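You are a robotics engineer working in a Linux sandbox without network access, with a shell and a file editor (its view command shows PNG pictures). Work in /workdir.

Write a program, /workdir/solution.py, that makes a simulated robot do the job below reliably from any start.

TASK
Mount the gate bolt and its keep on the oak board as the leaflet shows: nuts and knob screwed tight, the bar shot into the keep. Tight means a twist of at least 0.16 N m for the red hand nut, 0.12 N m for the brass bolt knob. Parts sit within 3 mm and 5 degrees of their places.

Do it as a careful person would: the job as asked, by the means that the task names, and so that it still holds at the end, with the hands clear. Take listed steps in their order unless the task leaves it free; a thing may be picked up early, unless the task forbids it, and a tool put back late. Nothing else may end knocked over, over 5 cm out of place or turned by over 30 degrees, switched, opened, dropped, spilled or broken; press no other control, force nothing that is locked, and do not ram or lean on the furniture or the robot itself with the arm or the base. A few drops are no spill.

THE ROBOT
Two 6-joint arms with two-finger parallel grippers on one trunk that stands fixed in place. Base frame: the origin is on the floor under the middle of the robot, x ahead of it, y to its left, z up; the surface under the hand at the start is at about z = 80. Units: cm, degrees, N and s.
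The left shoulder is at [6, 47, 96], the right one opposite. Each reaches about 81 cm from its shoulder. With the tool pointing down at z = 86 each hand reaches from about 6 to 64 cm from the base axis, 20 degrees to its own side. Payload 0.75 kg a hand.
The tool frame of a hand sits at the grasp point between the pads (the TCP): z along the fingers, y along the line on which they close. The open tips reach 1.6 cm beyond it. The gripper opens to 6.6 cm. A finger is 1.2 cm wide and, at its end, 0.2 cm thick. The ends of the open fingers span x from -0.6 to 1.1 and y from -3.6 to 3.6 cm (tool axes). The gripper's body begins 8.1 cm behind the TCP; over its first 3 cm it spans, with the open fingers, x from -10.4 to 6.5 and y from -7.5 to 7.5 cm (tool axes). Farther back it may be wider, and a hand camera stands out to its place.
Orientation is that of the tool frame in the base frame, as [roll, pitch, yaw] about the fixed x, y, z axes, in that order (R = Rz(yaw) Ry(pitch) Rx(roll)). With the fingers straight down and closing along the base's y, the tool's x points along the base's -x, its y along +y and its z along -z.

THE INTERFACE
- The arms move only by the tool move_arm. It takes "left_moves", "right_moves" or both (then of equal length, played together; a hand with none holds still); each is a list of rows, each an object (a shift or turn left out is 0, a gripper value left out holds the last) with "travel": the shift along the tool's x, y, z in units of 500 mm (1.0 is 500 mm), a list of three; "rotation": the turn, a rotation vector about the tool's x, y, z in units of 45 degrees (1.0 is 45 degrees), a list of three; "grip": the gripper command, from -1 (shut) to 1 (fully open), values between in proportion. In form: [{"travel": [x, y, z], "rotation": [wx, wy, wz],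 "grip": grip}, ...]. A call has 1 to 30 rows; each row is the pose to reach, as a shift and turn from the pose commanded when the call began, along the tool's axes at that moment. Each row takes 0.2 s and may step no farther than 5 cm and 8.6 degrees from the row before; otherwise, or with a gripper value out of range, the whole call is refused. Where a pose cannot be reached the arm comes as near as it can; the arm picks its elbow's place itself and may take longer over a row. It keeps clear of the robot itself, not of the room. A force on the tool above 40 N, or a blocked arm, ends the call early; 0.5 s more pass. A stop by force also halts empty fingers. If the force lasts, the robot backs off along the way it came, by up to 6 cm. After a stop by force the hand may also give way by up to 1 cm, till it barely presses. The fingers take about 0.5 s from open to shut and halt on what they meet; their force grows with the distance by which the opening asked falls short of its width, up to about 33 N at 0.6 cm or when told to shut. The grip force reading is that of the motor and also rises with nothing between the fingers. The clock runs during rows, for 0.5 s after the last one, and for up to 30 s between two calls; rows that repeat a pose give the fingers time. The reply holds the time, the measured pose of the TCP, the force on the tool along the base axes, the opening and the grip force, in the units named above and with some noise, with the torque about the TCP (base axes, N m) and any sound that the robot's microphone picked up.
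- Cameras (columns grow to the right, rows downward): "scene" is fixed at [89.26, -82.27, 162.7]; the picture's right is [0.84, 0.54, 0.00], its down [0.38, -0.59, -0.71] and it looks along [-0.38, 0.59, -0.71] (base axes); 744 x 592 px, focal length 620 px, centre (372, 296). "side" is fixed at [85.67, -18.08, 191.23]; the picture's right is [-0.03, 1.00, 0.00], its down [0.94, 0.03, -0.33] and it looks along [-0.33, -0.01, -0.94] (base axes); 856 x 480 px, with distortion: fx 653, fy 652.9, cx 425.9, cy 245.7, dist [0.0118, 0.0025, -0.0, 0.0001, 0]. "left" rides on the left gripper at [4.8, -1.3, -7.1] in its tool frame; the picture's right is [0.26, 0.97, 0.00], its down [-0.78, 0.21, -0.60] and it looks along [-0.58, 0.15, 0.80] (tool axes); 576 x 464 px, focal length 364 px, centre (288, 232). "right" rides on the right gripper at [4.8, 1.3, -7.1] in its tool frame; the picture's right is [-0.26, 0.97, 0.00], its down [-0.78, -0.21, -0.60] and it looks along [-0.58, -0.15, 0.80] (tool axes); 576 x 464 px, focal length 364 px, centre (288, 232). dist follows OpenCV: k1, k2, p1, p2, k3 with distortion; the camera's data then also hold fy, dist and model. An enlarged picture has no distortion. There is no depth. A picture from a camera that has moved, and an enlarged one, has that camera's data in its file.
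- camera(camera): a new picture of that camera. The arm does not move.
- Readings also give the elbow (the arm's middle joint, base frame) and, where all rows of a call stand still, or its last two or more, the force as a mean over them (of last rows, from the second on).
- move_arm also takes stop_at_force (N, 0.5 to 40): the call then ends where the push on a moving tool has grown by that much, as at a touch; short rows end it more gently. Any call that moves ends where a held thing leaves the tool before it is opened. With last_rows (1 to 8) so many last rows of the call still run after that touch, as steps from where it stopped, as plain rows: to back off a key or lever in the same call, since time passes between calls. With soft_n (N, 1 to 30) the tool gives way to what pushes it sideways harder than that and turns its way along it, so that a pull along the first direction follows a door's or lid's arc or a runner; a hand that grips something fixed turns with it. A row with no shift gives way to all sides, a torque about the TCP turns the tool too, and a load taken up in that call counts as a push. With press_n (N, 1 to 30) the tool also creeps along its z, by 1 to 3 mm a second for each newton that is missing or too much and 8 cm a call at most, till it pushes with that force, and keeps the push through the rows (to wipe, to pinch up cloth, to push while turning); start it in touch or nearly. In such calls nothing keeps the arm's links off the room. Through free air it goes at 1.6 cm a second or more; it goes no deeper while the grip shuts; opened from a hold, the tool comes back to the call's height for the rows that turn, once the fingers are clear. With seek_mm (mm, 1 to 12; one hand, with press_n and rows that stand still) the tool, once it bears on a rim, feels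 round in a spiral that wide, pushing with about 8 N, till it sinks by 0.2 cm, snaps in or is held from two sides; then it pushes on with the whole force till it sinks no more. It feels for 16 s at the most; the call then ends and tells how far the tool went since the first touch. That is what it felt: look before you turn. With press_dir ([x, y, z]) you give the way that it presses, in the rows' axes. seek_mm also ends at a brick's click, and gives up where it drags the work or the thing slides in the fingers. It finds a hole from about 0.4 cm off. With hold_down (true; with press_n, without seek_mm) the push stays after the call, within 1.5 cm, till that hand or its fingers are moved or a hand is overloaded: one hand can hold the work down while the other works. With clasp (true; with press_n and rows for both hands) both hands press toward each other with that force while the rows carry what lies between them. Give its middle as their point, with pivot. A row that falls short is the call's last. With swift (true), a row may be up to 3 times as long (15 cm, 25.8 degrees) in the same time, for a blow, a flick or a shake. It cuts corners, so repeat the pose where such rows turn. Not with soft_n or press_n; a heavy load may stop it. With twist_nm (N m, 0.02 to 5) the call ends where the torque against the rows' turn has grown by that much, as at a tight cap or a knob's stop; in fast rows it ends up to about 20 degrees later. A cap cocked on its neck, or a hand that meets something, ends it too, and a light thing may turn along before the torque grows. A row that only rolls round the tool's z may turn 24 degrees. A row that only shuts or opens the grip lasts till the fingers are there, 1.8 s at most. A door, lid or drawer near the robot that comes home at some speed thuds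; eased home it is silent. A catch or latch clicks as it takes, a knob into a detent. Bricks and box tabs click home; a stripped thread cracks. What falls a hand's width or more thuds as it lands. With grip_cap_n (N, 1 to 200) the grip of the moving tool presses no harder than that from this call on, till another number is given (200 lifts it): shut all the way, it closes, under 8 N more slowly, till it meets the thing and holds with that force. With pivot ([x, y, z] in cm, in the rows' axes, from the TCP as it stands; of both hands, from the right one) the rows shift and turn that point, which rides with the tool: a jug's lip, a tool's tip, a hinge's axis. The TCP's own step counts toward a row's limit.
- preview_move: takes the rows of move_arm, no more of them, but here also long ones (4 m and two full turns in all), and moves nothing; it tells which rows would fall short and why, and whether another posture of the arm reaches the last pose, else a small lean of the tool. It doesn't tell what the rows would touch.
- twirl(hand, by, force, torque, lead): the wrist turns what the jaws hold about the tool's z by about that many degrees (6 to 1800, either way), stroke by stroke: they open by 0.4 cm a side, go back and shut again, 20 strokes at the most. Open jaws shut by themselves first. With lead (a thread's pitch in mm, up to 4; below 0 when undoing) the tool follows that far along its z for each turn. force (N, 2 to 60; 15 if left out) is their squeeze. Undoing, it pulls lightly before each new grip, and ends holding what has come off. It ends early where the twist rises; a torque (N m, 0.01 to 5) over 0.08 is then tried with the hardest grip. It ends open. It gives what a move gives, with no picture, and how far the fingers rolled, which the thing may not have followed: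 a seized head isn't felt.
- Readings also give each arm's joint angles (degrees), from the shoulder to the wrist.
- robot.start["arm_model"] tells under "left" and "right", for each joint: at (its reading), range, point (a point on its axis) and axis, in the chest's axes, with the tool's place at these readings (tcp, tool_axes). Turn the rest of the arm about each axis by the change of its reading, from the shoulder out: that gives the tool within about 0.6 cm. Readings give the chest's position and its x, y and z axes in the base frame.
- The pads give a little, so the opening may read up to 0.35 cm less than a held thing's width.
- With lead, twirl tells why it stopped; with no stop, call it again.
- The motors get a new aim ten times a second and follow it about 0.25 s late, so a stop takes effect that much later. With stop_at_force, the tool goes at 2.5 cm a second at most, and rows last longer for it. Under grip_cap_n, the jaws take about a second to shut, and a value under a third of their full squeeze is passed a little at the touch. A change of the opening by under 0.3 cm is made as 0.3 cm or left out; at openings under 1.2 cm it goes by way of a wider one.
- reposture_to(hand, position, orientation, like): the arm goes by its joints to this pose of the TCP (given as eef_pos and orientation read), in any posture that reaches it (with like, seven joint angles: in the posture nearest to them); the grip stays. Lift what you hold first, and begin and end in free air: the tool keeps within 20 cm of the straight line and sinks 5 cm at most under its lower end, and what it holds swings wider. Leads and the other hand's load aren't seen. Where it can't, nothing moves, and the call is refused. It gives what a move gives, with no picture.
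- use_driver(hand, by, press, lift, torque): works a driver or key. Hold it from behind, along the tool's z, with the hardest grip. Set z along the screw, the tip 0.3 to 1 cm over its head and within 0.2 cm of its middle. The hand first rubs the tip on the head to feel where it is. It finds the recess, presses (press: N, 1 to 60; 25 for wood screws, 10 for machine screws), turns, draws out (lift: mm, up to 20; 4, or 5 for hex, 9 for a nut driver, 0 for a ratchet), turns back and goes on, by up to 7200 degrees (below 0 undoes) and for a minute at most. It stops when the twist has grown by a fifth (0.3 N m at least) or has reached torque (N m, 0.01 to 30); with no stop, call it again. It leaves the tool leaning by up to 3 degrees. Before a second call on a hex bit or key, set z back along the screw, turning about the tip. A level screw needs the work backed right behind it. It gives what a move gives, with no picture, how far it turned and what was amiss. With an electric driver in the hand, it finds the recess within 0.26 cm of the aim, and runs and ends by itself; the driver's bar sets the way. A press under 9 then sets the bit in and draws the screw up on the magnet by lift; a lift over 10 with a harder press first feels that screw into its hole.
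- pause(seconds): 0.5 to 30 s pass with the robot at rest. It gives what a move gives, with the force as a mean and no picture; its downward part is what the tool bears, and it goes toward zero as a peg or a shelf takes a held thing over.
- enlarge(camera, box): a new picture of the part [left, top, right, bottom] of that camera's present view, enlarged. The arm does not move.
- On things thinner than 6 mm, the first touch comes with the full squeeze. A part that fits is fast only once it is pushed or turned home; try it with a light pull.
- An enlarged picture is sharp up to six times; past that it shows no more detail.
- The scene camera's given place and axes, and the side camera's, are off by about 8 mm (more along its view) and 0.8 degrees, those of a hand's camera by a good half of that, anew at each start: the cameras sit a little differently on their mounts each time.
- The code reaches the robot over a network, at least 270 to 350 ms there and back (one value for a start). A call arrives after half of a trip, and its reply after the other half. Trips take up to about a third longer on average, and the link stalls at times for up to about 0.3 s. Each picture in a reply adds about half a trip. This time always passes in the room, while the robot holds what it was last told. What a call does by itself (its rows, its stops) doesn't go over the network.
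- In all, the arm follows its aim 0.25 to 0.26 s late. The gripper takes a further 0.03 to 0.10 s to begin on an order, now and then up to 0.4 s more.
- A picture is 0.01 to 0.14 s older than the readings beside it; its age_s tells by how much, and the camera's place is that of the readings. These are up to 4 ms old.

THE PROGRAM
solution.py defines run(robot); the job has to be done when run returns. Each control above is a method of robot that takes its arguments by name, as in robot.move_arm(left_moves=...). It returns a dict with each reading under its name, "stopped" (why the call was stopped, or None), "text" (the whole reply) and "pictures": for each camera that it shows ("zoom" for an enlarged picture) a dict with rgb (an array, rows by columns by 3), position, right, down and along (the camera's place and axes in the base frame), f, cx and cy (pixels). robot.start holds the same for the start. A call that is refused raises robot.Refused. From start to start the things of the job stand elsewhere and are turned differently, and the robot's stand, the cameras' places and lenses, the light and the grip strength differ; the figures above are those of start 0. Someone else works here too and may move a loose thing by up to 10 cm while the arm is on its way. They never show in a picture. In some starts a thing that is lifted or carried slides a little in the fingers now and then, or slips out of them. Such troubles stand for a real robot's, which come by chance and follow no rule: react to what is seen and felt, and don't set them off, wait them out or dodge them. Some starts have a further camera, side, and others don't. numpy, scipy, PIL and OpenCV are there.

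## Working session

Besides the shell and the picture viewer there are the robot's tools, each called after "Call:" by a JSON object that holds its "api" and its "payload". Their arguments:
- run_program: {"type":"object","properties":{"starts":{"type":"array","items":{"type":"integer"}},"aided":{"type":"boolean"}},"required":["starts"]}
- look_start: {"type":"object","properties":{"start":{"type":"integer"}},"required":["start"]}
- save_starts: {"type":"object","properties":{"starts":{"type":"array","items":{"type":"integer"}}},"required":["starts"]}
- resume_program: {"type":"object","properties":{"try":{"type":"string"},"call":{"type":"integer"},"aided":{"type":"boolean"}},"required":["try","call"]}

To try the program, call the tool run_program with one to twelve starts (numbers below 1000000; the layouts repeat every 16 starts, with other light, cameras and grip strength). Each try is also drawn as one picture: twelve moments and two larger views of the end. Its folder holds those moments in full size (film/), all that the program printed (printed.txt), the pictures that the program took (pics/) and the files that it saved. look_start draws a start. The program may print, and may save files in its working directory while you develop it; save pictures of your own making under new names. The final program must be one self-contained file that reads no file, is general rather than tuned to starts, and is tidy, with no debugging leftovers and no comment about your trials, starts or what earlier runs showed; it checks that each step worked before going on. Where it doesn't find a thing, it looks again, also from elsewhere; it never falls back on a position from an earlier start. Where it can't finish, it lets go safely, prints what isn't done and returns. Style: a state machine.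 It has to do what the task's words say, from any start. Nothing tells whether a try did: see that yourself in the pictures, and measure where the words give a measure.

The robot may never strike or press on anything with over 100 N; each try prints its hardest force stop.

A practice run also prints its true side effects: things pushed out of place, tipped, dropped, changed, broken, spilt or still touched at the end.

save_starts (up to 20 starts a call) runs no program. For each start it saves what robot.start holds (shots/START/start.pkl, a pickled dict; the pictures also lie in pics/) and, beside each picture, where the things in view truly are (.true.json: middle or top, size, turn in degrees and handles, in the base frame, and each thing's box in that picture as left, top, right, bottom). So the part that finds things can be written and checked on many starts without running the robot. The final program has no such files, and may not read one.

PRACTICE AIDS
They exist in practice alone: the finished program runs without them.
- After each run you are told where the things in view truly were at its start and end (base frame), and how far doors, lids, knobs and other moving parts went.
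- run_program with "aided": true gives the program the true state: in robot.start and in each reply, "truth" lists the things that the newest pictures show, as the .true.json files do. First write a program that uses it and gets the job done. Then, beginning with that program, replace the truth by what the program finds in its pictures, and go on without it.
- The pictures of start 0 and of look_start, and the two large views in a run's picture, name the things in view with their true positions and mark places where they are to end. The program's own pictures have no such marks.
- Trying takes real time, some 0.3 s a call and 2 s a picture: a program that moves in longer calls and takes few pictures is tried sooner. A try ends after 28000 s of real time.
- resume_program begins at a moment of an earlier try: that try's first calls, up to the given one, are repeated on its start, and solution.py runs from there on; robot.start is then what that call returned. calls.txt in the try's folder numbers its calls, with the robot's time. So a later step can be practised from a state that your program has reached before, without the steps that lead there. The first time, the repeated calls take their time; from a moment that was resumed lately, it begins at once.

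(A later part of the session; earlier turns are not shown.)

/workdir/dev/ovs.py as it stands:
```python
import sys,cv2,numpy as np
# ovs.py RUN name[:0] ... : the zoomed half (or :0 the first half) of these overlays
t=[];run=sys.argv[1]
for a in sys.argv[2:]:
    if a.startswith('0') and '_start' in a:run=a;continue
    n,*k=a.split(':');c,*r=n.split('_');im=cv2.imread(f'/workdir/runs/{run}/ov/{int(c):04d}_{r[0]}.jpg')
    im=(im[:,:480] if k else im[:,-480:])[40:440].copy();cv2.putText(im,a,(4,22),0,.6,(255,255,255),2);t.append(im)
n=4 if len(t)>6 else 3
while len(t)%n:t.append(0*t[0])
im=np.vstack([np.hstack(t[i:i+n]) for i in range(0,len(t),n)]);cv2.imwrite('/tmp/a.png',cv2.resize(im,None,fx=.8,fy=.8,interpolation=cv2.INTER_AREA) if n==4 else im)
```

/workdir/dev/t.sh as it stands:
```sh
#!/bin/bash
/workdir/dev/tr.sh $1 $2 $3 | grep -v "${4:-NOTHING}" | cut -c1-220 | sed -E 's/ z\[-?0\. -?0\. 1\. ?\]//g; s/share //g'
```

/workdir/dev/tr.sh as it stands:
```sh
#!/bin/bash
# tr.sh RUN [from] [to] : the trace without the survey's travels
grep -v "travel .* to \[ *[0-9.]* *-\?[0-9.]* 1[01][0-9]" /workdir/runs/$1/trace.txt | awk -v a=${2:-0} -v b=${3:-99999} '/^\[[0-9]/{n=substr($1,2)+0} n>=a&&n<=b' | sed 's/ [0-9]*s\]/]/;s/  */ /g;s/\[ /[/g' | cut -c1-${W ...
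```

```bash
cd /workdir; grep -l "too high" runs/0[0-3]*/printed.txt | head; dev/t.sh 042_start84 600 730 | cut -c1-190 | grep -v "^ " | head -70
```

```text
runs/023_start32/printed.txt
runs/028_start32/printed.txt
[604] settle 0.038 miss [-0.02 -0.03 0.45 0.18 0.09 -0.03]
[607] close_in miss [0.07 -0.07 0.3 -0.22 0.16 -0.12] w2.28
[610] PRINT nut 3: done
[610] ===== PLAN nut 3 cpu 113
[610] fetch left give cost 12.0 thing [30.6 9.11 80.32] z[-1. -0.07 -0. ] yaw94.2 spot None
[610] ===== PICK bar cpu 116
[613] travel left to [30.41 11.36 87.66] lean 2 miss [-0.08 -0.16 0.18] q [56. 23. 94. -1. 65. 150.]
[614] identify bar 0.76 d[0.33 -0.02 0.17] [0.07 0.9 0.79]
[620] settle 0.066 miss [0.05 -0.04 0.15 -0.04 -0.14 -0.04]
[623] close_in miss [-0.14 0.1 -0.15 0.15 0.06 -0.11] w1.25
[623] grasp 0.55 d[0.56 -0.08 -0.01] [0.01 -0.22 0.97] w1.25
[625] sight_held 0.53 d[-0.65 -0.06 0.13] [0. 0.8 -0.34] w1.25 nominal [1.48 0.13 1.35]
[625] ===== HAND_OVER bar cpu 119
[626] travel left to [37. 4. 91.] lean 65 miss [-0.04 0.06 -0.13] q [39. 26. 109. 98. 46. 112.]
[627] sight_held 0.81 d[0.66 -0.13 0.02] [0. 0.02 -0.59] w1.25 nominal [2.37 0.02 1.21]
[628] travel right to [37.17 -0.58 97.88] lean 27 miss [0.07 0.04 0.95] q [54. 25. 76. 8. 54. 54.]
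[629] identify bar 0.75 d[-0.09 0.23 -0.36] [0.09 0.99 2.07]
[637] settle 0.175 miss [-0.15 0.1 -0.09 -0.03 -0.44 0.36]
[642] settle 0.157 miss [-0.12 0.11 -0.21 0.07 -0.44 0.19]
[643] close_in miss [0.61 -0.14 0.52 0.66 -0.94 -0.8 ] w0.0
[643] grasp 0.54 d[-0.01 -0.04 0.29] [0.04 -2.14 -0.27] w0.0
[643] PRINT bar, hand_over: the right hand closed to 0.0 cm, not on 1.3 cm
[643] ===== RECOVER bar cpu 121
[649] travel left to [40.11 8.61 85.73] lean 1 miss [-0.01 0.11 -0.08] q [48. 38. 71. -0. 71. -39.]
[650] sight_held 0.54 d[-0.71 -0.1 0. ] [-0. -0.15 1.12] w1.25 nominal [2.32 0. 1.13]
[654] ===== SURVEY bar cpu 123
[695] measure_joints [635, 761] [array([-0.95, 0.25, -0.56, 0.62, 0.05, 2.69]), array([0.37, 0.17, -0.63, -1.79, -1.21, -3.12])]
[695] survey missed [] oak [44.79 -30.77 83.6 ] yaw-93.2 
[695] ===== PLAN bar cpu 147
[695] fetch left give cost 11.5 thing [40.92 10.54 81.42] z[1. 0.05 0. ] yaw92.8 spot None
[695] ===== PICK bar cpu 151
[696] travel left to [41.04 8.03 88.68] lean 0 miss [0.19 -0.13 0.77] q [48. 39. 66. -0. 76. -39.]
[697] identify bar 0.80 d[-0.08 0.07 0.05] [-0.07 0.14 0.21]
[701] settle 0.068 miss [-0.07 0.03 0.25 -0.51 -0.25 0.14]
[704] close_in miss [-0. -0.01 -0.11 -0.01 -0.21 -0.02] w1.25
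[704] grasp 0.64 d[0.19 0.02 -0.01] [-0.04 -0.13 -0.73] w1.25
[706] sight_held 0.46 d[0.83 0.13 0.01] [0. 0.46 0.41] w1.25 nominal [2.56 0.01 1.23]
[706] ===== HAND_OVER bar cpu 153
[707] travel left to [37.5 -4. 91. ] lean 35 miss [-0.19 -0.04 -0.47] q [51. 35. 73. 29. 47. -129.]
[708] sight_held 0.83 d[0.83 0.14 -0. ] [-0. 0.4 0.77] w1.25 nominal [2.65 0. 1.1 ]
[709] travel right to [41.36 -10.06 94.29] lean 56 miss [0.15 0.04 1.11] q [28. 29. 90. 63. 68. -11.]
[710] identify bar 0.63 d[-0.25 -0.48 -0.19] [-0.04 0.29 1.26]
[718] settle 0.453 miss [-0.39 0.84 -0.08 -0.04 -0.66 0.29]
[724] settle 0.616 miss [-0.73 1.08 -0.22 -0.44 -1.09 0.74]
[725] close_in miss [-0.26 0.28 -0.67 -1.16 -1.09 -0. ] w0.0
[725] grasp 0.49 d[-0.12 -0.07 0. ] [-0. -0.38 -0.02] w0.0
[725] PRINT bar, hand_over: the right hand closed to 0.0 cm, not on 1.3 cm
[725] ===== RECOVER bar cpu 155
```

```bash
cd /workdir; dev/t.sh 042_start69 46 70 | cut -c1-190; sed -n '/^6[0-6] /p' runs/042_start69/moves.txt; cat dev/src/30_arm.py
```

```text
[48] measure_joints [379, 564] [array([-0.44, -0.26, 0.29, -1.26, 0.46, -4.02]), array([-0.74, -0.44, -0.03, 2.66, -1.42, 1.02])]
[48] survey missed [] oak [40.32 -30.76 83.61] z[-0. 0.01 1. ] yaw-90.3 
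 bolt plate [44.35 11.88 81.22] z[0.25 -0.01 0.97] yaw60.1 
 keep [42.03 -11.65 80.61] yaw128.5 
 nut [42.7 -2.56 80.52] yaw-0.0 
 nut [50.33 -12.17 79.93] yaw0.0 
 nut [49.58 -5.72 79.9 ] yaw0.0 
 bar [28.86 8.89 81.33] z[-0.04 0.12 0.99] yaw108.4 
 knob [28.21 -18.64 80.84] z[-0.19 -0.98 0.05] yaw-100.7
[48] ===== PLAN bolt plate cpu 26
[48] fetch left mount cost 11.0 thing [44.35 11.88 81.22] z[0.25 -0.01 0.97] yaw60.1 spot [32. -9. 81.75]
[48] ===== PICK bolt plate cpu 28
[49] travel left to [49.22 16.72 88.47] lean 21 miss [0.34 0.1 1.14] q [29. 52. 45. 17. 97. -90.]
[50] identify bolt plate 0.80 d[-0.01 0.3 0.2 ] [-0.85 -0.9 -0.07]
[54] settle 0.042 miss [0.06 0.04 0.3 -0.37 -0.62 0.13]
[57] close_in miss [0.07 -0.03 0.21 0.14 -0.23 0.19] w1.98
[57] grasp 0.78 d[-0. -0. -0.02] [-0.05 0.05 0.03] w1.98
[59] sight_held 0.76 d[-0.05 -0.06 0.02] [-0.29 0.43 0.67] w1.98 nominal [-4.29 0.06 2.84]
[59] ===== RELAY bolt plate cpu 28
[60] travel left to [31.24 -4.35 86.83] lean 10 miss [-0.1 -0.23 -0.05] q [63. 43. 61. 3. 68. -20.]
[61] sight_held 0.73 d[-0.01 -0. -0.02] [-0.44 0.17 0.03] w1.98 nominal [-4.3 0.06 2.87]
[65] STOP stopped in row 3 (left hand): the force on the tool passed its limit at 40 N (the readings are from after the stop); the commanded pose is now the measured one
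[65] PRINT bolt plate, relay: the left arm stopped in row 3 (left hand): the force on the tool passed its limit at 40 N (the readings are from after the stop); the comman
[65] ===== RECOVER bolt plate cpu 28
[69] ===== SURVEY bolt plate cpu 28
60 128.6 l rows16 p[31.18, -3.54, 86.34] F[-2.8, 5.9, 0.5] M[0.26, 0.16, -0.02] w1.98 f28.1
62 131.1 l rows5 p[31.16, -3.73, 84.13] F[0.7, -2.8, 1.4] M[0.34, 0.04, -0.04] w1.98 f28.3
63 133.4 l rows7 p[31.13, -3.67, 83.36] F[-6.6, 12.6, 2.8] M[-0.11, -0.31, 0.06] w1.98 f27.8
64 134.8 l rows1 p[31.18, -3.8, 83.4] F[-4.4, 8.6, 2.6] M[-0.17, -0.22, -0.04] w3.39 f0.3
65 136.1 l rows6 p[31.25, -3.79, 83.79] F[2.5, -3.8, 0.3] M[0.16, 0.19, 0.0] w3.37 f0.0
66 137.2 r rows1 p[14.7, -30.23, 113.15] F[0.3, 0.1, 0.0] M[-0.01, 0.02, 0.03] w6.6 f0.0


# ---------------------------------------------------------------- the arms

class Setback(Exception):
    """A step did not go as planned."""


class Chain:
    """An arm's six turning joints, from the robot's own description of them."""

    def __init__(self, start, side):
        model = start["arm_model"][side]
        chest = pose(squared_up(start["chest axes"]), start["chest position"])
        self.used = [i for i, (low, high) in enumerate(model["range"]) if high > low]
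        self.low, self.high = np.array(model["range"])[self.used].T
        self.at = np.array(model["at"])[self.used]
        self.points = apply(chest, np.array(model["point"])[self.used])
        self.axes = unit(np.array(model["axis"])[self.used] @ chest[:3, :3].T)
        self.tool = chest @ pose(squared_up(model["tool_axes"]), model["tcp"])
        straight_wrist = np.r_[self.at[:3], 0, 0, 0]
        self.tool, self.axes, self.points = self.links(straight_wrist)
        self.at, self.shoulder = straight_wrist, self.points[1]
        self.wrist = apply(inv(self.tool), self.points[4])
        self.length = np.linalg.norm(np.diff(self.points[[1, 2, 4]], axis=0), axis=1).sum()

    def links(self, q):
        """The tool's pose, the joints' axes and a point on each."""
        R, p, axes, points = np.eye(3), np.zeros(3), [], []
        for axis, point, change in zip(self.axes, self.points, q - self.at):
            axes.append(R @ axis)
            points.append(R @ point + p)
            step = rot(axis * change)
            R, p = R @ step, p + R @ (point - step @ point)
        return pose(R, p) @ self.tool, np.array(axes), np.array(points)

    def forward(self, q):
        return self.links(q)[0]

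    def slopes(self, q):
        T, axes, points = self.links(q)
        return np.vstack([np.radians(np.cross(axes, T[:3, 3] - points)).T, axes.T])

    def polished(self, T, q):
        for _ in range(3):
            J = self.slopes(q)
            q = q + np.linalg.solve(J.T @ J + 1e-6 * np.eye(6), J.T @ difference(T, self.forward(q)))
        return q

    def solve(self, T, margin=4.0):
        """The joint angles for the pose T, elbow up and that far within their ranges, or None."""
        shoulder, elbow, wrist = self.points[[1, 2, 4]]
        upper, fore = elbow - shoulder, wrist - elbow
        goal = apply(T, self.wrist) - shoulder
        a, b = np.linalg.norm(upper), np.linalg.norm(fore)
        cosine = (goal @ goal - a * a - b * b) / (2 * a * b)
        if abs(cosine) >= 1:
            return None
        base = angle_about(self.axes[0], upper + fore, goal)
        bend = np.degrees(np.arccos(cosine)) - angle(upper, fore)
        R0, R2 = rot(self.axes[0] * base), rot(self.axes[2] * bend)
        lift = angle_about(self.axes[1], upper + R2 @ fore, R0.T @ goal)
        B = np.stack([self.axes[3], self.axes[4], np.cross(self.axes[3], self.axes[4])], 1)
        W = B.T @ (R0 @ rot(self.axes[1] * lift) @ R2).T @ T[:3, :3] @ self.tool[:3, :3].T @ B
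        hand = np.arctan2([W[1, 0], np.hypot(W[1, 0], W[2, 0]), W[0, 1]], [-W[2, 0], W[0, 0], W[0, 2]])
        q = self.at + np.r_[base, lift, bend, np.degrees(hand)]
        inside = (q > self.low + margin).all() and (q < self.high - margin).all()
        return q if inside and q[4] > 2.5 * margin and q[2] > 2 * margin else None


class Arm:
    """One arm, steered by its joints. Poses are true ones, as far as the calibration knows them."""

    FRICTION = np.array([0.12, 0.8, 0.28, 0.1, 0.1, 0.1])  # degrees by which each joint trails its aim
    GIVE = np.array([0, 0.17, 0.2, 0.5, 0.35, 0])  # degrees by which it gives, for a load of 1 N at 57 cm
    LEARNING = np.array([0.7, 0.5, 0.25, 0.25, 0.15, 0.4])
    WIDEST = 6.6

    def __init__(self, robot, side):
        self.robot, self.side, self.sign = robot, side, 1 if side == "left" else -1
        self.chain = Chain(robot.start, side)
        self.offsets, self.heading, self.sag = np.zeros((3, 6))
        self.take(robot.start)
        self.aim, self.opening = self.read.copy(), self.WIDEST
        self.astray = False  # whether the robot may have set its aim elsewhere than self.aim
        self.held = self.grip = None  # a Thing with its pose in the tool's frame, and the Grip on it
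        self.lens = View(robot.start["pictures"][side])
        self.mount = self.given_mount = inv(self.T) @ self.lens.given

    @property
    def q(self):
        return self.read + self.offsets

    @property
    def T(self):
        return self.chain.forward(self.q)

    @property
    def load(self):
        """The pose of what the hand holds."""
        return self.T @ self.held.T

    def take(self, reply):
        R = Rotation.from_euler("xyz", reply[f"{self.side}_orientation"], degrees=True).as_matrix()
        rough = np.array(reply[f"{self.side}_joint angles"])[self.chain.used]
        self.read = self.chain.polished(pose(R, reply[f"{self.side}_eef_pos"]), rough)
        self.width, self.reply = reply[f"{self.side}_grip_width"], reply
        return reply

    def play(self, rows, **options):
        """One call of rows (shift, turn); true if a torque that was asked for ended it."""
        moves = [dict(travel=list(p / 50), rotation=list(w / 45), grip=self.opening / 3.3 - 1) for p, w in rows]
        try:
            stopped = self.take(self.robot.move_arm(**{f"{self.side}_moves": moves}, **options))["stopped"]
        except self.robot.Refused as refusal:
            raise Setback(f"a move of the {self.side} arm was refused: {refusal}")
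        self.astray |= bool(stopped) or "out of reach" in self.reply["text"]
        if stopped:
            self.aim, self.heading = self.read.copy(), np.zeros(6)
            if "torque" not in stopped or "twist_nm" not in options:
                raise Setback(f"the {self.side} arm {stopped}")
        return bool(stopped)

    def realign(self):
        """Sets the robot's aim to self.aim outright, if it may have strayed; rows only ever shift it."""
        if not self.astray:
            return
        T, like = self.chain.forward(self.aim), self.reply[f"{self.side}_joint angles"]
        orientation = Rotation.from_matrix(T[:3, :3]).as_euler("xyz", degrees=True)
        with contextlib.suppress(self.robot.Refused):
            self.take(self.robot.reposture_to(hand=self.side, position=list(T[:3, 3]), orientation=list(orientation),
                                              like=list(like)))
            self.astray, self.sag = False, self.sag * (self.GIVE > 0)

    def spaced(self, aims):
        """These aims, with more between those that are too far apart for one row."""
        steps = [self.aim]
        for aim in aims:
            d = difference(self.chain.forward(aim), self.chain.forward(steps[-1]))
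            count = 1 + int(max(np.linalg.norm(d[:3]) / 4.5, np.linalg.norm(d[3:]) / 8.3))
            steps += list(np.linspace(steps[-1], aim, count + 1)[1:])
        return steps[1:]

    def send(self, aims, **options):
        aims = self.spaced(aims)
        while len(aims):
            start, rows, w = inv(self.chain.forward(self.aim)), [], np.zeros(3)
            for aim in aims[:30]:
                D = start @ self.chain.forward(aim)
                short = rotvec(D[:3, :3])
                w = min(short, short - 360 * unit(short), key=lambda v: np.linalg.norm(v - w))
                rows.append((D[:3, 3], w))
            if self.play(rows, **options):
                return True
            self.aim, aims = aims[len(rows) - 1], aims[len(rows):]
        return False

    def follow(self, path, learn=True, press=0.0, **options):
        """Takes the joints along a path, each aimed ahead by what its friction and its load hold it back.
        Where the hand is to touch nothing, what it then misses is learnt as sag. Where it bears on something,
        it can press straight down by so many newtons; a deeper aim alone would also push it outward."""
        last, lead, aims = self.q, self.aim - self.read, []
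        moved = self.GIVE * press > 0
        droop = ((self.held.kind.weight if self.held else 0) - press) * self.chain.slopes(path[-1])[2] * self.GIVE
        for i, q in enumerate(path):
            moving = np.abs(q - last) > 0.02
            self.heading, last = np.where(moving, np.sign(q - last), self.heading), np.where(moving, q, last)
            moved |= moving
            gain = 0.65 if i < len(path) - 1 else 1.0
            lead = lead + gain * moved * (self.heading * self.FRICTION + self.sag + droop - lead)
            aims.append(last - self.offsets + lead)
        stopped = self.send(aims, **options)
        if learn and not stopped:
            self.sag = self.sag + self.LEARNING * np.clip(path[-1] - self.q, -0.8, 0.8) * moved
        return stopped

    def roll(self, degrees, rests=1):
        """Turns the last joint alone, after the jaws have reached their opening."""
        turns = np.r_[np.linspace(0, degrees, int(abs(degrees) / 22) + 2), [degrees] * rests]
        self.play([(np.zeros(3), w * Z) for w in turns])
        self.aim[5] += degrees
        self.heading[5], self.astray = np.sign(degrees), True

    def joints_for(self, T):
        q = self.chain.solve(T, 0.5)
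        if q is None:
            raise Setback(f"the {self.side} arm cannot reach that far")
        return self.chain.polished(T, q)

    def paced(self, route, speed):
        """Rows along a finely sampled route of joint angles, easing in and out; speed is in cm a row."""
        poses = [self.chain.forward(q) for q in route]
        steps = np.array([difference(b, a) for a, b in zip(poses, poses[1:])])
        effort = np.maximum(np.linalg.norm(steps[:, :3], axis=1) / speed,
                            np.linalg.norm(steps[:, 3:], axis=1) / min(6.5, 4 * speed))
        way = np.r_[0, np.cumsum(effort + 1e-6)]
        count = int(np.ceil(way[-1])) + 2
        pace = np.minimum(1, np.minimum(np.arange(1, count + 1) / 2, np.arange(count, 0, -1) / 2.5))
        marks = np.cumsum(pace) / pace.sum() * way[-1]
        return list(np.stack([np.interp(marks, way, joint) for joint in np.transpose(route)], 1))

    def slide_to(self, T, speed=1.5, learn=True):
        """Moves the tool along a straight line."""
        start = self.T
        path = self.paced([self.q] + [self.joints_for(between(start, T, t / 8)) for t in range(1, 9)], speed)
        self.follow(path + path[-1:], learn)

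    def miss(self, T, point=(0, 0, 0)):
        """How far a point of the tool, and the tool's turn, are from what the pose T asks."""
        return difference(T @ shift(point), self.T @ shift(point))

    def trim(self, T, point=(0, 0, 0), free=Z, slack=0.25):
        """A small step towards T. The point is held to its place across the direction free; the wrist,
        which has the least friction, does what is too fine for the large joints."""
        J = self.chain.slopes(self.q)
        J[:3] += np.radians(np.cross(J[3:].T, self.T[:3, :3] @ point)).T
        W = np.zeros((6, 6))
        W[:3, :3] = (np.eye(3) - np.outer(free, free)) / 0.02 + np.outer(free, free) / slack
        W[3:, 3:] = np.diag([1 / 0.7, 1 / 0.7, 1 / 0.25])
        effort = np.diag(np.array([0.2, 0.3, 0.3, 0.5, 0.5, 1.0]) ** -2)
        wanted, use = W @ self.miss(T, point), np.ones(6, bool)
        for _ in range(2):
            A = W @ J * use
            step = np.linalg.solve(A.T @ A + effort, A.T @ wanted)
            use &= (np.abs(step) > [0.1, 0.25, 0.2, 0.04, 0.04, 0.08]) | (step * self.heading > 0.02)
        self.follow([self.q + step * t for t in (0.5, 0.85, 1, 1)])

    def settle(self, T, point=(0, 0, 0), free=Z, within=0.05, slack=0.25):
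        """Trims until the point is that near its place; returns what is left."""
        for attempt in range(5):
            miss = self.miss(T, point)
            along = miss[:3] @ free
            across = np.linalg.norm(miss[:3] - along * free)
            near = across < within + 0.012 * attempt and abs(along) < slack
            if attempt == 4 or near and np.abs(miss[3:]).max() < 1.2:
                return across
            self.trim(T, point, free, slack)

    def jaws(self, opening, force=200):
        self.opening = float(np.clip(opening, 0, self.WIDEST))
        self.play([(np.zeros(3), np.zeros(3))], grip_cap_n=force)

    @property
    def twist(self):
        """The torque with which the hand turns what it holds about the fingers' axis."""
        return -self.T[:3, 2] @ self.reply[f"{self.side}_moment"]

    def look(self, points=None, margin=0.6):
        """A picture from the hand's camera, enlarged round the given points if there are any."""
        if points is None:
            picture = self.robot.camera(camera=self.side)["pictures"][self.side]
        else:
            lens = self.lens
            lens.T = self.T @ self.mount
            uv = np.clip(lens.project(points), 0, lens.size)
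            pad = margin * lens.f / max(np.median(lens.depth(points)), 3.0)
            half = lens.size / 2 * np.clip(((np.ptp(uv, axis=0) + 2 * pad) / lens.size).max(), 0.2, 1.0)
            middle = np.clip((uv.min(0) + uv.max(0)) / 2, half, lens.size - half)
            box = [int(round(v)) for v in np.r_[middle - half, middle + half]]
            picture = self.robot.enlarge(camera=self.side, box=box)["pictures"]["zoom"]
        view = View(picture)
        self.read = self.chain.polished(view.given @ inv(self.given_mount), self.read)
        view.T, view.arm, view.read, view.width = self.T @ self.mount, self, self.read, self.width
        self.mask_fingers(view)
        return view

    def bulk(self, q, opening):
        """The hand and the forearm at these joint angles, as balls."""
        T, _, joints = self.chain.links(q)
        forearm = [[*(joints[4] + t * (joints[2] - joints[4])), 4] for t in (0, 0.25, 0.5, 0.75)]
        return np.vstack([placed(T, hand_balls(round(opening, 1), self.sign)), forearm])

    def mask_fingers(self, view, own=True):
        """Marks what the fingers hide in a picture, from the hand's own camera or from another."""
        T, width = (view.T @ inv(self.mount), view.width) if own else (self.T, self.width)
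        view.covered[:] = False
        for side in (-1, 1):
            tip, knuckle, root = (finger_corners(side, width, length) for length in (0, 4.0, 7.5))
            view.cover(apply(T, np.vstack([tip, knuckle, root])), 0.006 * view.f)
            view.cover(apply(T, np.vstack([knuckle, root, knuckle + [0, 5 * side, 0], root + [0, 3 * side, 0]])))
```

```bash
cd /workdir; ls runs/042_start84/ov | awk -F_ '$1>=625 && $1<=730' | tr '\n' ' '; python dev/ovs.py 042_start84 629_first 643_grasp 710_first 725_grasp; sed -n '/^6[23][0-9] /p;/^64[0-3] /p' runs/042_start84/moves.txt
```

```text
0625_held.jpg 0627_held.jpg 0629_first.jpg 0643_grasp.jpg 0650_held.jpg 0697_first.jpg 0704_grasp.jpg 0706_held.jpg 0708_held.jpg 0710_first.jpg 0725_grasp.jpg 620 1359.5 l rows4 p[30.25, 11.99, 82.16] F[-4.5, 6.0, 2.1] M[-0.06, -0.09, 0.0] w3.23 f0.1
621 1361.3 l rows5 p[30.36, 11.85, 81.67] F[-0.5, 0.0, 7.1] M[0.18, 0.06, 0.05] w3.23 f0.1
622 1362.9 l rows4 p[30.37, 11.85, 81.67] F[-0.4, 1.5, 7.0] M[0.07, -0.05, 0.03] w3.19 f0.1
623 1364.2 l rows1 p[30.44, 11.89, 81.65] F[-0.7, 1.2, 7.3] M[-0.09, -0.08, 0.05] w1.25 f33.5
624 1366.6 l rows7 p[30.38, 11.76, 84.52] F[1.2, 0.0, -8.9] M[-0.18, -0.16, 0.07] w1.25 f32.8
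626 1374.0 l rows17 p[37.87, 3.69, 91.78] F[0.9, 0.8, 1.6] M[-0.03, 0.08, -0.35] w1.25 f33.2
628 1378.8 r rows16 p[36.92, -0.6, 96.94] F[-3.4, -4.7, 0.2] M[-0.23, 0.06, 0.06] w3.69 f0.0
630 1380.7 r rows1 p[37.03, -0.57, 96.96] F[-1.5, -1.1, 1.9] M[-0.18, 0.18, 0.02] w3.15 f0.0
631 1382.7 r rows6 p[37.74, 0.87, 94.1] F[-2.5, -2.9, 1.5] M[-0.2, 0.18, 0.02] w3.15 f0.0
633 1385.6 r rows5 p[38.39, 1.48, 93.29] F[-5.2, -8.9, 3.8] M[0.18, -0.13, 0.0] w3.15 f0.0
634 1387.3 r rows4 p[38.26, 1.39, 93.18] F[-5.0, -9.7, 3.6] M[0.28, -0.16, -0.01] w3.19 f0.2
635 1389.0 r rows4 p[38.23, 1.4, 93.13] F[-2.3, -8.3, 3.6] M[0.37, -0.07, -0.04] w3.15 f0.1
636 1390.8 r rows4 p[38.17, 1.42, 93.09] F[0.4, -3.7, 6.5] M[0.03, 0.15, 0.02] w3.15 f0.0
637 1392.5 r rows4 p[38.15, 1.43, 93.04] F[2.2, -1.0, 5.5] M[-0.09, 0.22, -0.01] w3.15 f0.2
638 1394.6 r rows6 p[38.49, 1.78, 92.78] F[-1.3, -7.5, 8.9] M[0.03, 0.27, 0.03] w3.15 f0.1
639 1396.2 r rows4 p[38.41, 1.75, 92.68] F[1.3, -2.3, 7.5] M[0.3, -0.21, 0.02] w3.15 f0.0
640 1398.0 r rows4 p[38.35, 1.75, 92.61] F[-2.0, -8.2, 8.1] M[0.39, -0.2, 0.0] w3.19 f0.1
641 1399.6 r rows4 p[38.32, 1.76, 92.55] F[-1.6, -7.2, 8.7] M[0.3, -0.07, -0.04] w3.19 f0.6
642 1401.3 r rows4 p[38.26, 1.75, 92.45] F[-2.2, -8.1, 8.4] M[0.32, -0.21, -0.01] w3.15 f0.1
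643 1402.9 r rows1 p[37.56, 2.01, 91.72] F[3.1, 1.3, 7.6] M[-0.2, 0.07, 0.05] w0.0 f25.5
```

View /tmp/a.png

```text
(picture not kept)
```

```bash
cd /workdir; cat dev/src/60_plan.py
```

```text
# ---------------------------------------------------------------- grips, and the leaflet's steps

MOUNT, GIVE, CARRY = "mount", "give", "carry"


@dataclass(eq=False)
class Grip:
    T: np.ndarray  # the tool's pose in the part's frame
    width: float
    opening: float
    use: str  # to mount the part, to give it to the other hand, or only to carry it elsewhere
    cost: float


def grips(use, tips, approach, closing, width, opening, cost=0.0, leans=(0, 10, 20, 28, 36), slant=0):
    """Grips with the fingertips at a point, leaning either way about the line on which they close.
    With a slant they meet the part's faces askew, and tip it as they shut."""
    R = np.stack([np.cross(closing, approach), closing, approach], 1)
    return [Grip(pose(R, tips) @ shift(0, 0, -0.3 * np.sin(np.radians(abs(lean))) - width * abs(slant) / 120)
                 @ turn(askew * X) @ turn(lean * Y) @ shift(-PAD), width, opening, use, cost + (lean / 20) ** 2)
            for lean in sorted({sign * lean for lean in leans for sign in (-1, 1)}) for askew in {-slant, slant}]


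FAR = 0, 10, 20, 28, 36, 45
GRIPS = {
    PLATE: grips(MOUNT, (-4.7, 0, 0.6), -Z, Y, 1.94, 3.6, 0.3)
    + grips(MOUNT, (0, 0, -0.1), -Z, Y, 5.8, 6.6, 1.2, (0, 10, 20))
    + [grip for x in (-4.7, 4.7) for use, slant in ((GIVE, 0), (CARRY, 12))
       for grip in grips(use, (x, 0, 0.6), -Z, Y, 1.94, 3.8, 0.4 + slant / 6, FAR, slant)]
    + [grip for x in (-5, 5) for grip in grips(CARRY, (x, 0, 1.0), -Z, X, 2.0, 3.8, 6, FAR[2:], 8)],
    KEEP: grips(MOUNT, (0, 0, 1.1), -Z, Y, 1.94, 3.8) + grips(CARRY, (0, 0, 0.8), -Z, Y, 1.94, 3.8, 1.5, FAR, 12)
    + grips(CARRY, (0, 0, -0.05), -Z, X, 3.0, 4.6, 2.0) + grips(CARRY, (0, 0, 1.0), -Z, X, 2.0, 3.8, 6, FAR[2:], 8),
    NUT: grips(MOUNT, (0, 0, 2.1), -Z, Y, 2.38, 4.0, leans=(0,))
    + grips(CARRY, (0, 0, 1.9), -Z, Y, 2.38, 4.0, 0.3, FAR[1:])
    + grips(GIVE, (0.4, 0, 0.7), X, Y, 1.3, 3.0, 0, FAR) + grips(GIVE, (0, 0, 1.0), Z, Y, 1.3, 3.0, 0, FAR),
    KNOB: grips(MOUNT, (0, 0, 3.45), -Z, Y, 2.5, 4.1, leans=(7,))[:1]  # leaning so that the camera sees the shank
    + grips(GIVE, (0.4, 0, 1.7), X, Y, 1.1, 3.0, 0, FAR) + grips(GIVE, (0, 0, 2.0), Z, Y, 1.1, 3.0, 1.0),
    BAR: grips(MOUNT, (-1.2, 0, -0.3), -Z, Y, 1.3, 3.2)
    + [grip for x in (-2.2, 2.2) for approach, closing in ((Y, Z), (-Y, Z), (Z, Y))
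       for grip in grips(GIVE, x * X + 0.35 * approach, approach, closing, 1.3, 3.2, leans=(0, 14, 28))]
    + [grip for x in (-4, 0, 4) for approach, closing in ((Y, Z), (-Y, Z), (Z, Y), (-Z, Y))
       for opening, cost, leans, slant in ((3.4, 2 + abs(x) / 2, (0, 20, 34), 12), (2.3, 12, (0, 44), 19))
       for grip in grips(CARRY, x * X + 0.35 * approach, approach, closing, 1.3, opening, cost, leans, slant)],
}
SCREWING = {NUT: GRIPS[NUT][0], KNOB: grips(MOUNT, (0, 0, 3.45), -Z, Y, 2.5, 4.1, leans=(0,))[0]}
BAR_ENDS = grips(CARRY, (-7.6, 0, -0.25), -Z, Y, 1.3, 3.2, leans=(0, 10, 20, 28))
BAR_NUDGES = grips(CARRY, (-9.7, 0, -0.3), -Z, Y, 0.0, 0.0, leans=(0, 10, 20, 28))
ROUND = NUT, KNOB


def as_offered(kind):
    """A round part that is seen end on shows little of its tilt, which the hand that offers it knows better."""
    return replace(kind, sigma=(1, 1, 1, 0.4, 0.4, 0.01)) if kind in ROUND else kind


def spins(kind):
    """The turns that leave a part looking the same."""
    return [turn(a * Z) for a in range(0, 360, 20)] if kind in ROUND else ABOUT


def levelled(kind, T):
    """A round part's pose, put quite upright if it nearly is, or else with its y level."""
    axis = T[:3, 2]
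    if kind not in ROUND:
        return T
    if abs(axis[2]) > 0.97:
        about = shift(0, 0, 2.3)
        return pose(swing(axis, Z * np.sign(axis[2])) @ T[:3, :3], apply(T, about[:3, 3])) @ inv(about)
    y = unit(np.cross(Z, axis))
    T = pose(np.stack([np.cross(y, axis), y, axis], 1), T[:3, 3])
    return shift(0, 0, max(0.0, TABLE - 0.3 - corners(kind.boxes, T)[:, 2].min())) @ T


def alike(kind, T, known):
    """Of the poses in which a part looks as it does at T, the one nearest to a known pose."""
    if kind in ROUND:
        return pose(swing(known[:3, 2], T[:3, 2]) @ known[:3, :3], T[:3, 3])
    return max((T @ spin for spin in ABOUT), key=lambda A: A[:3, 0] @ known[:3, 0])


def gripped(kind, T):
    """A part's pose in the tool's frame once the fingers have squared and centred it."""
    if kind in ROUND:
        R = swing(T[:3, 2], unit(T[:3, 2] * [1, 0, 1]))
    else:
        axis = max(T[:3, :3].T, key=lambda a: abs(a[1]))
        R = swing(axis, Y * np.sign(axis[1]))
    T = shift(PAD) @ pose(R) @ shift(-PAD) @ T
    return shift(0, -T[1, 3], 0) @ T


@dataclass(eq=False)
class Step:
    name: str
    kind: Kind
    place: np.ndarray  # on the oak board
    entry: float = 0.0  # how high over its place the part first meets the studs, or the hole
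    thread: float = 0.0  # how much of that is screwed
    torque: float = 0.0

    @property
    def way(self):
        """The poses on the oak board through which the hand takes the part without letting go."""
        if self.kind is BAR:
            return [shift(x, 0, BAR_Z) for x in (BAR_START, BAR_BALANCED)]
        return [self.place @ shift(0, 0, self.thread)]


BAR_X, BAR_Z, BAR_START, BAR_BALANCED, REAR_GUIDE, PITCH = 0.0, 0.95, -17.25, -9.45, PLATE_X - 6, 0.1
GATES = np.array([REAR_GUIDE, PLATE_X + 4, KEEP_X - 1]) - 8.5  # where the bar's middle is as its nose meets a guide
BAR_HELD = GATES[0] + 2.1  # from here on the rear guide holds the bar by itself
STEPS = [Step("bolt plate", PLATE, shift(PLATE_X, 0, 0), STUD_TOP), Step("keep", KEEP, shift(KEEP_X, 0, 0), STUD_TOP),
         *(Step(f"nut {i + 1}", NUT, shift(*xy, SHEET), 0.9, 0.7, 0.28) for i, xy in enumerate(STUDS)),
         Step("bar", BAR, shift(BAR_X, 0, BAR_Z)), Step("knob", KNOB, shift(BAR_X, 0, BAR_Z - 0.05), 0.72, 0.62, 0.22)]


def bar_at_rest(x):
    """The bar's pose in the guides with its middle at x. While that is behind the plate, its tail hangs down."""
    edge = PLATE_X - 6.5
    return shift(edge, 0, BAR_Z) @ turn(-3.3 * (x < edge) * Y) @ shift(x - edge, 0, 0)


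# ---------------------------------------------------------------- planning

HOVER = 6.0
FINE = tuple(np.r_[0:3:0.2, 3:6:0.6])


class Room:
    """The table, the robot's stand, boxes on the table and, as balls, the other arm."""

    def __init__(self, boxes, balls=None):
        boxes = [box((-200, -200, 0), (200, 200, TABLE)), box((-50, -60, 0), (18.8, 60, 83.5)), *boxes]
        self.inverse = np.array([inv(middle)[:3] for middle, _ in boxes])
        self.half, self.balls = np.array([half for _, half in boxes]), balls

    def gaps(self, balls):
        d = np.abs(self.inverse @ np.c_[balls[:, :3], np.ones(len(balls))].T) - self.half[..., None]
        d = np.linalg.norm(np.maximum(d, 0), axis=1) + np.minimum(d.max(1), 0)
        gaps = d.min(0) - balls[:, 3]
        return gaps if self.balls is None else np.minimum(gaps, apart(balls, self.balls))


def leeway(gaps, balls, T):
    """The least share of the gap that a hand at T should keep; the fingertips may all but touch."""
    back = (apply(T, PAD) - balls[:, :3]) @ T[:3, 2]
    slack = np.maximum(0.5 - 0.2 * back, 0)
    return ((gaps + slack) / (np.clip(0.2 + 0.16 * back, 0.2, 2.5) + slack)).min()


def crowding(share):
    return 12 * max(0.0, 1 - share) ** 2 if share > 0.1 else np.inf


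def stretch(arm, T):
    """What it costs in reach to have the tool at a pose, or at each of many."""
    wrist = T[..., :3, :3] @ arm.chain.wrist + T[..., :3, 3]
    spare = arm.chain.length - np.linalg.norm(wrist - arm.chain.shoulder, axis=-1)
    return np.where(spare > 0.7, (np.maximum(8 - spare, 0) / 3) ** 2, np.inf)


def strain(arm, T, opening, room, back=HOVER):
    """What it costs to work with the tool at a pose, coming from behind it and going off upwards."""
    cost = stretch(arm, T)
    joints = [arm.chain.solve(A, margin) if np.isfinite(cost) else None
              for A, margin in ((T, 7), (T @ shift(0, 0, -back), 3), (shift(0, 0, back / 2) @ T, 3))]
    if any(q is None for q in joints) or np.ptp(joints, axis=0).max() > 45:
        return np.inf
    balls = [arm.bulk(q, opening) for q in joints[:2]]
    share = min(leeway(room.gaps(b), b, T) for b in balls)
    return cost + crowding(share) + (joints[0][5] / 170) ** 4 + 3 * (1 - ramp(joints[0][4], 20, 45))


def cheapest(bounds, exact, limit=150):
    """The least of exact(i), a cost with what goes with it; bounds[i] is known not to exceed that cost."""
    best = np.inf, None
    for i in np.argsort(bounds)[:limit]:
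        if bounds[i] >= best[0] - 0.05:
            break
        best = min(best, exact(i), key=lambda found: found[0])
    return best


def from_over(T):
    """Whether a tool pose suits a thing that lies on the table."""
    return T[2, 2] < -0.62 and abs(T[2, 1]) < 0.36


@dataclass(eq=False)
class Pick:
    arm: Arm
    thing: Thing
    spin: np.ndarray
    grip: Grip
    cost: float = 0.0
    spot: np.ndarray = None  # where the part is to be set down again, if it can't go on in this grip

    @property
    def T(self):
        return self.spin @ self.grip.T


class Planner:
    """Chooses how the part for one step gets into a hand that can mount it."""

    RELAY, HANDOVER = 4.0, 8.0

    def __init__(self, bench, arms, step):
        self.bench, self.arms, self.step, self.kind = bench, arms, step, step.kind
        self.room = Room(bench.boxes(step.name))
        self.onward = functools.cache(self.onward)

    def mounting(self, arm, G, opening):
        """The cost of mounting a part that is held with the tool at G in its frame, and the part's spin."""
        costs = [np.mean([strain(arm, self.bench.oak.T @ T @ spin @ G, opening, self.room, 4.0) for T in self.step.way])
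                 for spin in spins(self.kind)[:1 if self.kind is BAR else None]]
        lean = angle(G[:3, 2], -Z) / (20 if self.kind is BAR else 13)
        return 1.5 * min(costs) + lean ** 2, spins(self.kind)[np.argmin(costs)]

    def farthest(self, arm, G, opening, x):
        """How far on the oak board a hand at G in the bar's frame can take the bar's middle from x."""
        for x in np.arange(x, BAR_X + 0.2, 0.1):
            T = self.bench.oak.T @ shift(x + 0.1, 0, BAR_Z) @ G
            q, balls = arm.chain.solve(T), placed(T, hand_balls(opening, arm.sign, FINE))
            if q is None or self.room.gaps(balls[balls[:, 2] > T[2, 3] - 0.8]).min() < 0.2:
                break
        return min(x, BAR_X)

    def pushing(self, options, x):
        """The best of these grips, and the arm for it, to move the bar on from x."""
        def cost(arm, grip):
            end = self.farthest(arm, grip.T, grip.width, x)
            way = [self.bench.oak.T @ shift(at, 0, BAR_Z) @ grip.T for at in (x, max(x, end - 0.6))]
            useless = np.inf if end < min(x + 1, BAR_X) else 0
            return useless + grip.cost + BAR_X - end + sum(strain(arm, T, grip.opening, self.room, 4.0) for T in way)

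        picks = [Pick(arm, None, np.eye(4), grip, cost(arm, grip)) for arm in self.arms for grip in options]
        return min((pick for pick in picks if np.isfinite(pick.cost)), key=lambda pick: pick.cost, default=None)

    def arc(self, arm, grip):
        """The longest run of spins, in degrees from first to last, through which a hand can screw the part."""
        def roll(spin):
            T = self.bench.oak.T @ self.step.place @ turn(spin * Z) @ grip.T
            q = arm.chain.solve(T, 7)
            balls = None if q is None else arm.bulk(q, grip.opening)
            return q[5] if q is not None and leeway(self.room.gaps(balls), balls, T) > 0.35 else np.nan

        rolls = [roll(-5 * i) for i in range(72)]
        goes_on = np.diff(rolls + rolls) > 0
        runs = [list(run) for free, run in itertools.groupby(range(len(goes_on)), goes_on.__getitem__) if free]
        run = max(runs, key=len, default=[0])
        return -5 * run[0], -5 * (run[-1] + 1)

    def meeting(self, giver, G, opening):
        """The cost of handing a part over, with the part's pose for that and the taker's spin and grip."""
        taker, = (arm for arm in self.arms if arm is not giver)
        giving, takes = placed(G, hand_balls(opening, giver.sign, FINE)), []
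        for spin, grip in itertools.product(spins(self.kind), GRIPS[self.kind]):
            if grip.use == MOUNT:
                balls = placed(spin @ grip.T, hand_balls(grip.opening, taker.sign, FINE))
                cost = crowding(leeway(apart(balls, giving) - 0.5, balls, spin @ grip.T))
                if np.isfinite(cost):
                    takes.append(Pick(taker, None, spin, grip, cost + grip.cost + self.onward(taker, grip)))
        if not takes:
            return np.inf, None
        x = max(self.bench.front + 8, 34)
        hands = np.array([shift(x, y, TABLE + 11) @ turn(bearing * Z) @ turn(-giver.sign * lean * X)
                          @ pointing_down((0, 0, 0), roll) for y in (-4, 4) for bearing in (-25, 0, 25)
                          for lean in (25, 35, 45, 55, 65, 75) for roll in range(0, 360, 15)])
        parts = hands @ inv(G)
        taking = parts[:, None] @ np.array([take.T for take in takes])
        extra = 3 * (1 + hands[:, None, 2, 2]) ** 2 + 3 * (1 + taking[..., 2, 2]) ** 2 + [t.cost for t in takes]

        def exact(index):
            i, j = np.unravel_index(index, extra.shape)
            cost = strain(giver, hands[i], opening, self.room)
            cost += strain(taker, taking[i, j], takes[j].grip.opening, self.room) if np.isfinite(cost) else 0
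            return cost + extra[i, j], (parts[i], takes[j])

        return cheapest((extra + stretch(giver, hands)[:, None] + stretch(taker, taking)).ravel(), exact)

    def onward(self, arm, grip):
        """The cost of all that follows once that arm has the part in that grip."""
        if grip.use == MOUNT:
            return self.mounting(arm, grip.T, grip.opening)[0]
        return self.HANDOVER + self.meeting(arm, grip.T, grip.opening)[0] if grip.use == GIVE else np.inf

    def picks(self, thing):
        """All ways of taking a part as it lies, wherever that may be."""
        lying = self.kind in ROUND and abs(thing.T[2, 2]) < 0.97
        turns = [(turn(a * Z), abs(a) / 10) for a in (0, -18, 18)] if lying else [(T, 0) for T in spins(self.kind)]
        return [Pick(arm, thing, spin, grip, grip.cost + cost) for spin, cost in turns for grip in GRIPS[self.kind]
                if from_over(thing.T @ spin @ grip.T) for arm in self.arms]

    def best_of(self, picks, T, room):
        """The cheapest of these picks on a part at the pose T."""
        def exact(i):
            return picks[i].cost + strain(picks[i].arm, T @ picks[i].T, picks[i].grip.opening, room), picks[i]

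        return cheapest([pick.cost + stretch(pick.arm, T @ pick.T) for pick in picks], exact, 40)

    def spots(self, thing):
        """Poses in which a part can be set down much as it lies, each with a cost for uneven ground."""
        T, bench = thing.T, self.bench
        up = max((sign * axis for axis in T[:3, :3].T for sign in (-1, 1)), key=lambda axis: axis[2])
        R = T[:3, :3] if self.kind in ROUND else swing(up, Z) @ T[:3, :3]
        P = corners(self.kind.boxes, pose(R))
        rest = pose(R, -np.r_[(P.min(0) + P.max(0))[:2] / 2, P[:, 2].min()])
        ground, poses, costs = bench.ground(thing), [], []
        firm = np.minimum(ground, 0.9)  # the stands on the parts board are too small to bear anything steadily
        for yaw in range(0, 360, 20):
            outline = footprint(self.kind.boxes, turn(yaw * Z) @ rest, 2) > 0.1
            wider = cv2.dilate(outline.astype("u1"), np.ones((3, 3)))
            high, low = cv2.dilate(ground, wider), cv2.erode(firm, wider)
            if self.kind in (PLATE, BAR):
                xy = (np.indices(outline.shape).T - len(outline) // 2) @ (rot(yaw * Z) @ R)[:2, :2]
                quarters = [outline & (a * xy[..., 0] > 1.5) & (b * xy[..., 1] > (1.5 if self.kind is PLATE else -9))
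                            for a in (-1, 1) for b in (-1, 1)]
                low = np.min([cv2.dilate(firm, quarter.astype("u1")) for quarter in quarters], 0)
            free = (high < 4) & (high - low < (1.0 if self.kind in (PLATE, BAR) else 0.1))
            free[1::2] = free[:, 1::2] = False
            places = np.tile(turn(yaw * Z) @ rest, (free.sum(), 1, 1))
            places[:, :3, 3] += bench.grid[free] + high[free, None] * Z
            poses.append(places)
            costs.append(4 * (high - low)[free] + 2 * ramp(bench.front - bench.grid[free, 0], -10, -3))
        return np.concatenate(poses), np.concatenate(costs), Thing(self.kind, rest)

    def relay(self, thing, firsts, room, onward=True):
        """The cheapest of these picks together with a spot for the part, from which it can go on if that is asked."""
        poses, costs, resting = self.spots(thing)
        costs = costs + 0.02 * np.linalg.norm(poses[:, :3, 3] - thing.T[:3, 3], axis=1)
        legs = [firsts, self.with_onward(self.picks(resting))] if onward else [firsts]
        bounds = costs + sum(np.min([p.cost + stretch(p.arm, poses @ p.T) for p in picks] or np.inf, 0)
                             for picks in legs)

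        def exact(i):
            found = [self.best_of(picks, poses[i], room) for picks in legs]
            return costs[i] + sum(cost for cost, _ in found), found[0][1] and replace(found[0][1], spot=poses[i])

        return cheapest(bounds, exact)

    def with_onward(self, picks):
        picks = [replace(pick, cost=pick.cost + self.onward(pick.arm, pick.grip)) for pick in picks]
        return [pick for pick in picks if np.isfinite(pick.cost)]

    def fetch(self, things):
        """The best pick among these parts, or None."""
        best, options = (np.inf, None), []
        for thing in things:
            room = Room(self.bench.boxes(thing))
            picks = [replace(p, cost=p.cost + strain(p.arm, thing.T @ p.T, p.grip.opening, room))
                     for p in self.picks(thing)]
            picks = sorted((pick for pick in picks if np.isfinite(pick.cost)), key=lambda pick: pick.cost)
            best = min([best] + [(pick.cost, pick) for pick in self.with_onward(picks)], key=lambda f: f[0])
            options += [(thing, picks[:30], room)] if picks else []
        for thing, picks, room in options:
            if picks[0].cost + self.RELAY < best[0]:
                cost, pick = self.relay(thing, picks, room)
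                best = min(best, (cost + self.RELAY, pick), key=lambda f: f[0])
        return best[1] and replace(best[1], cost=best[0])
```

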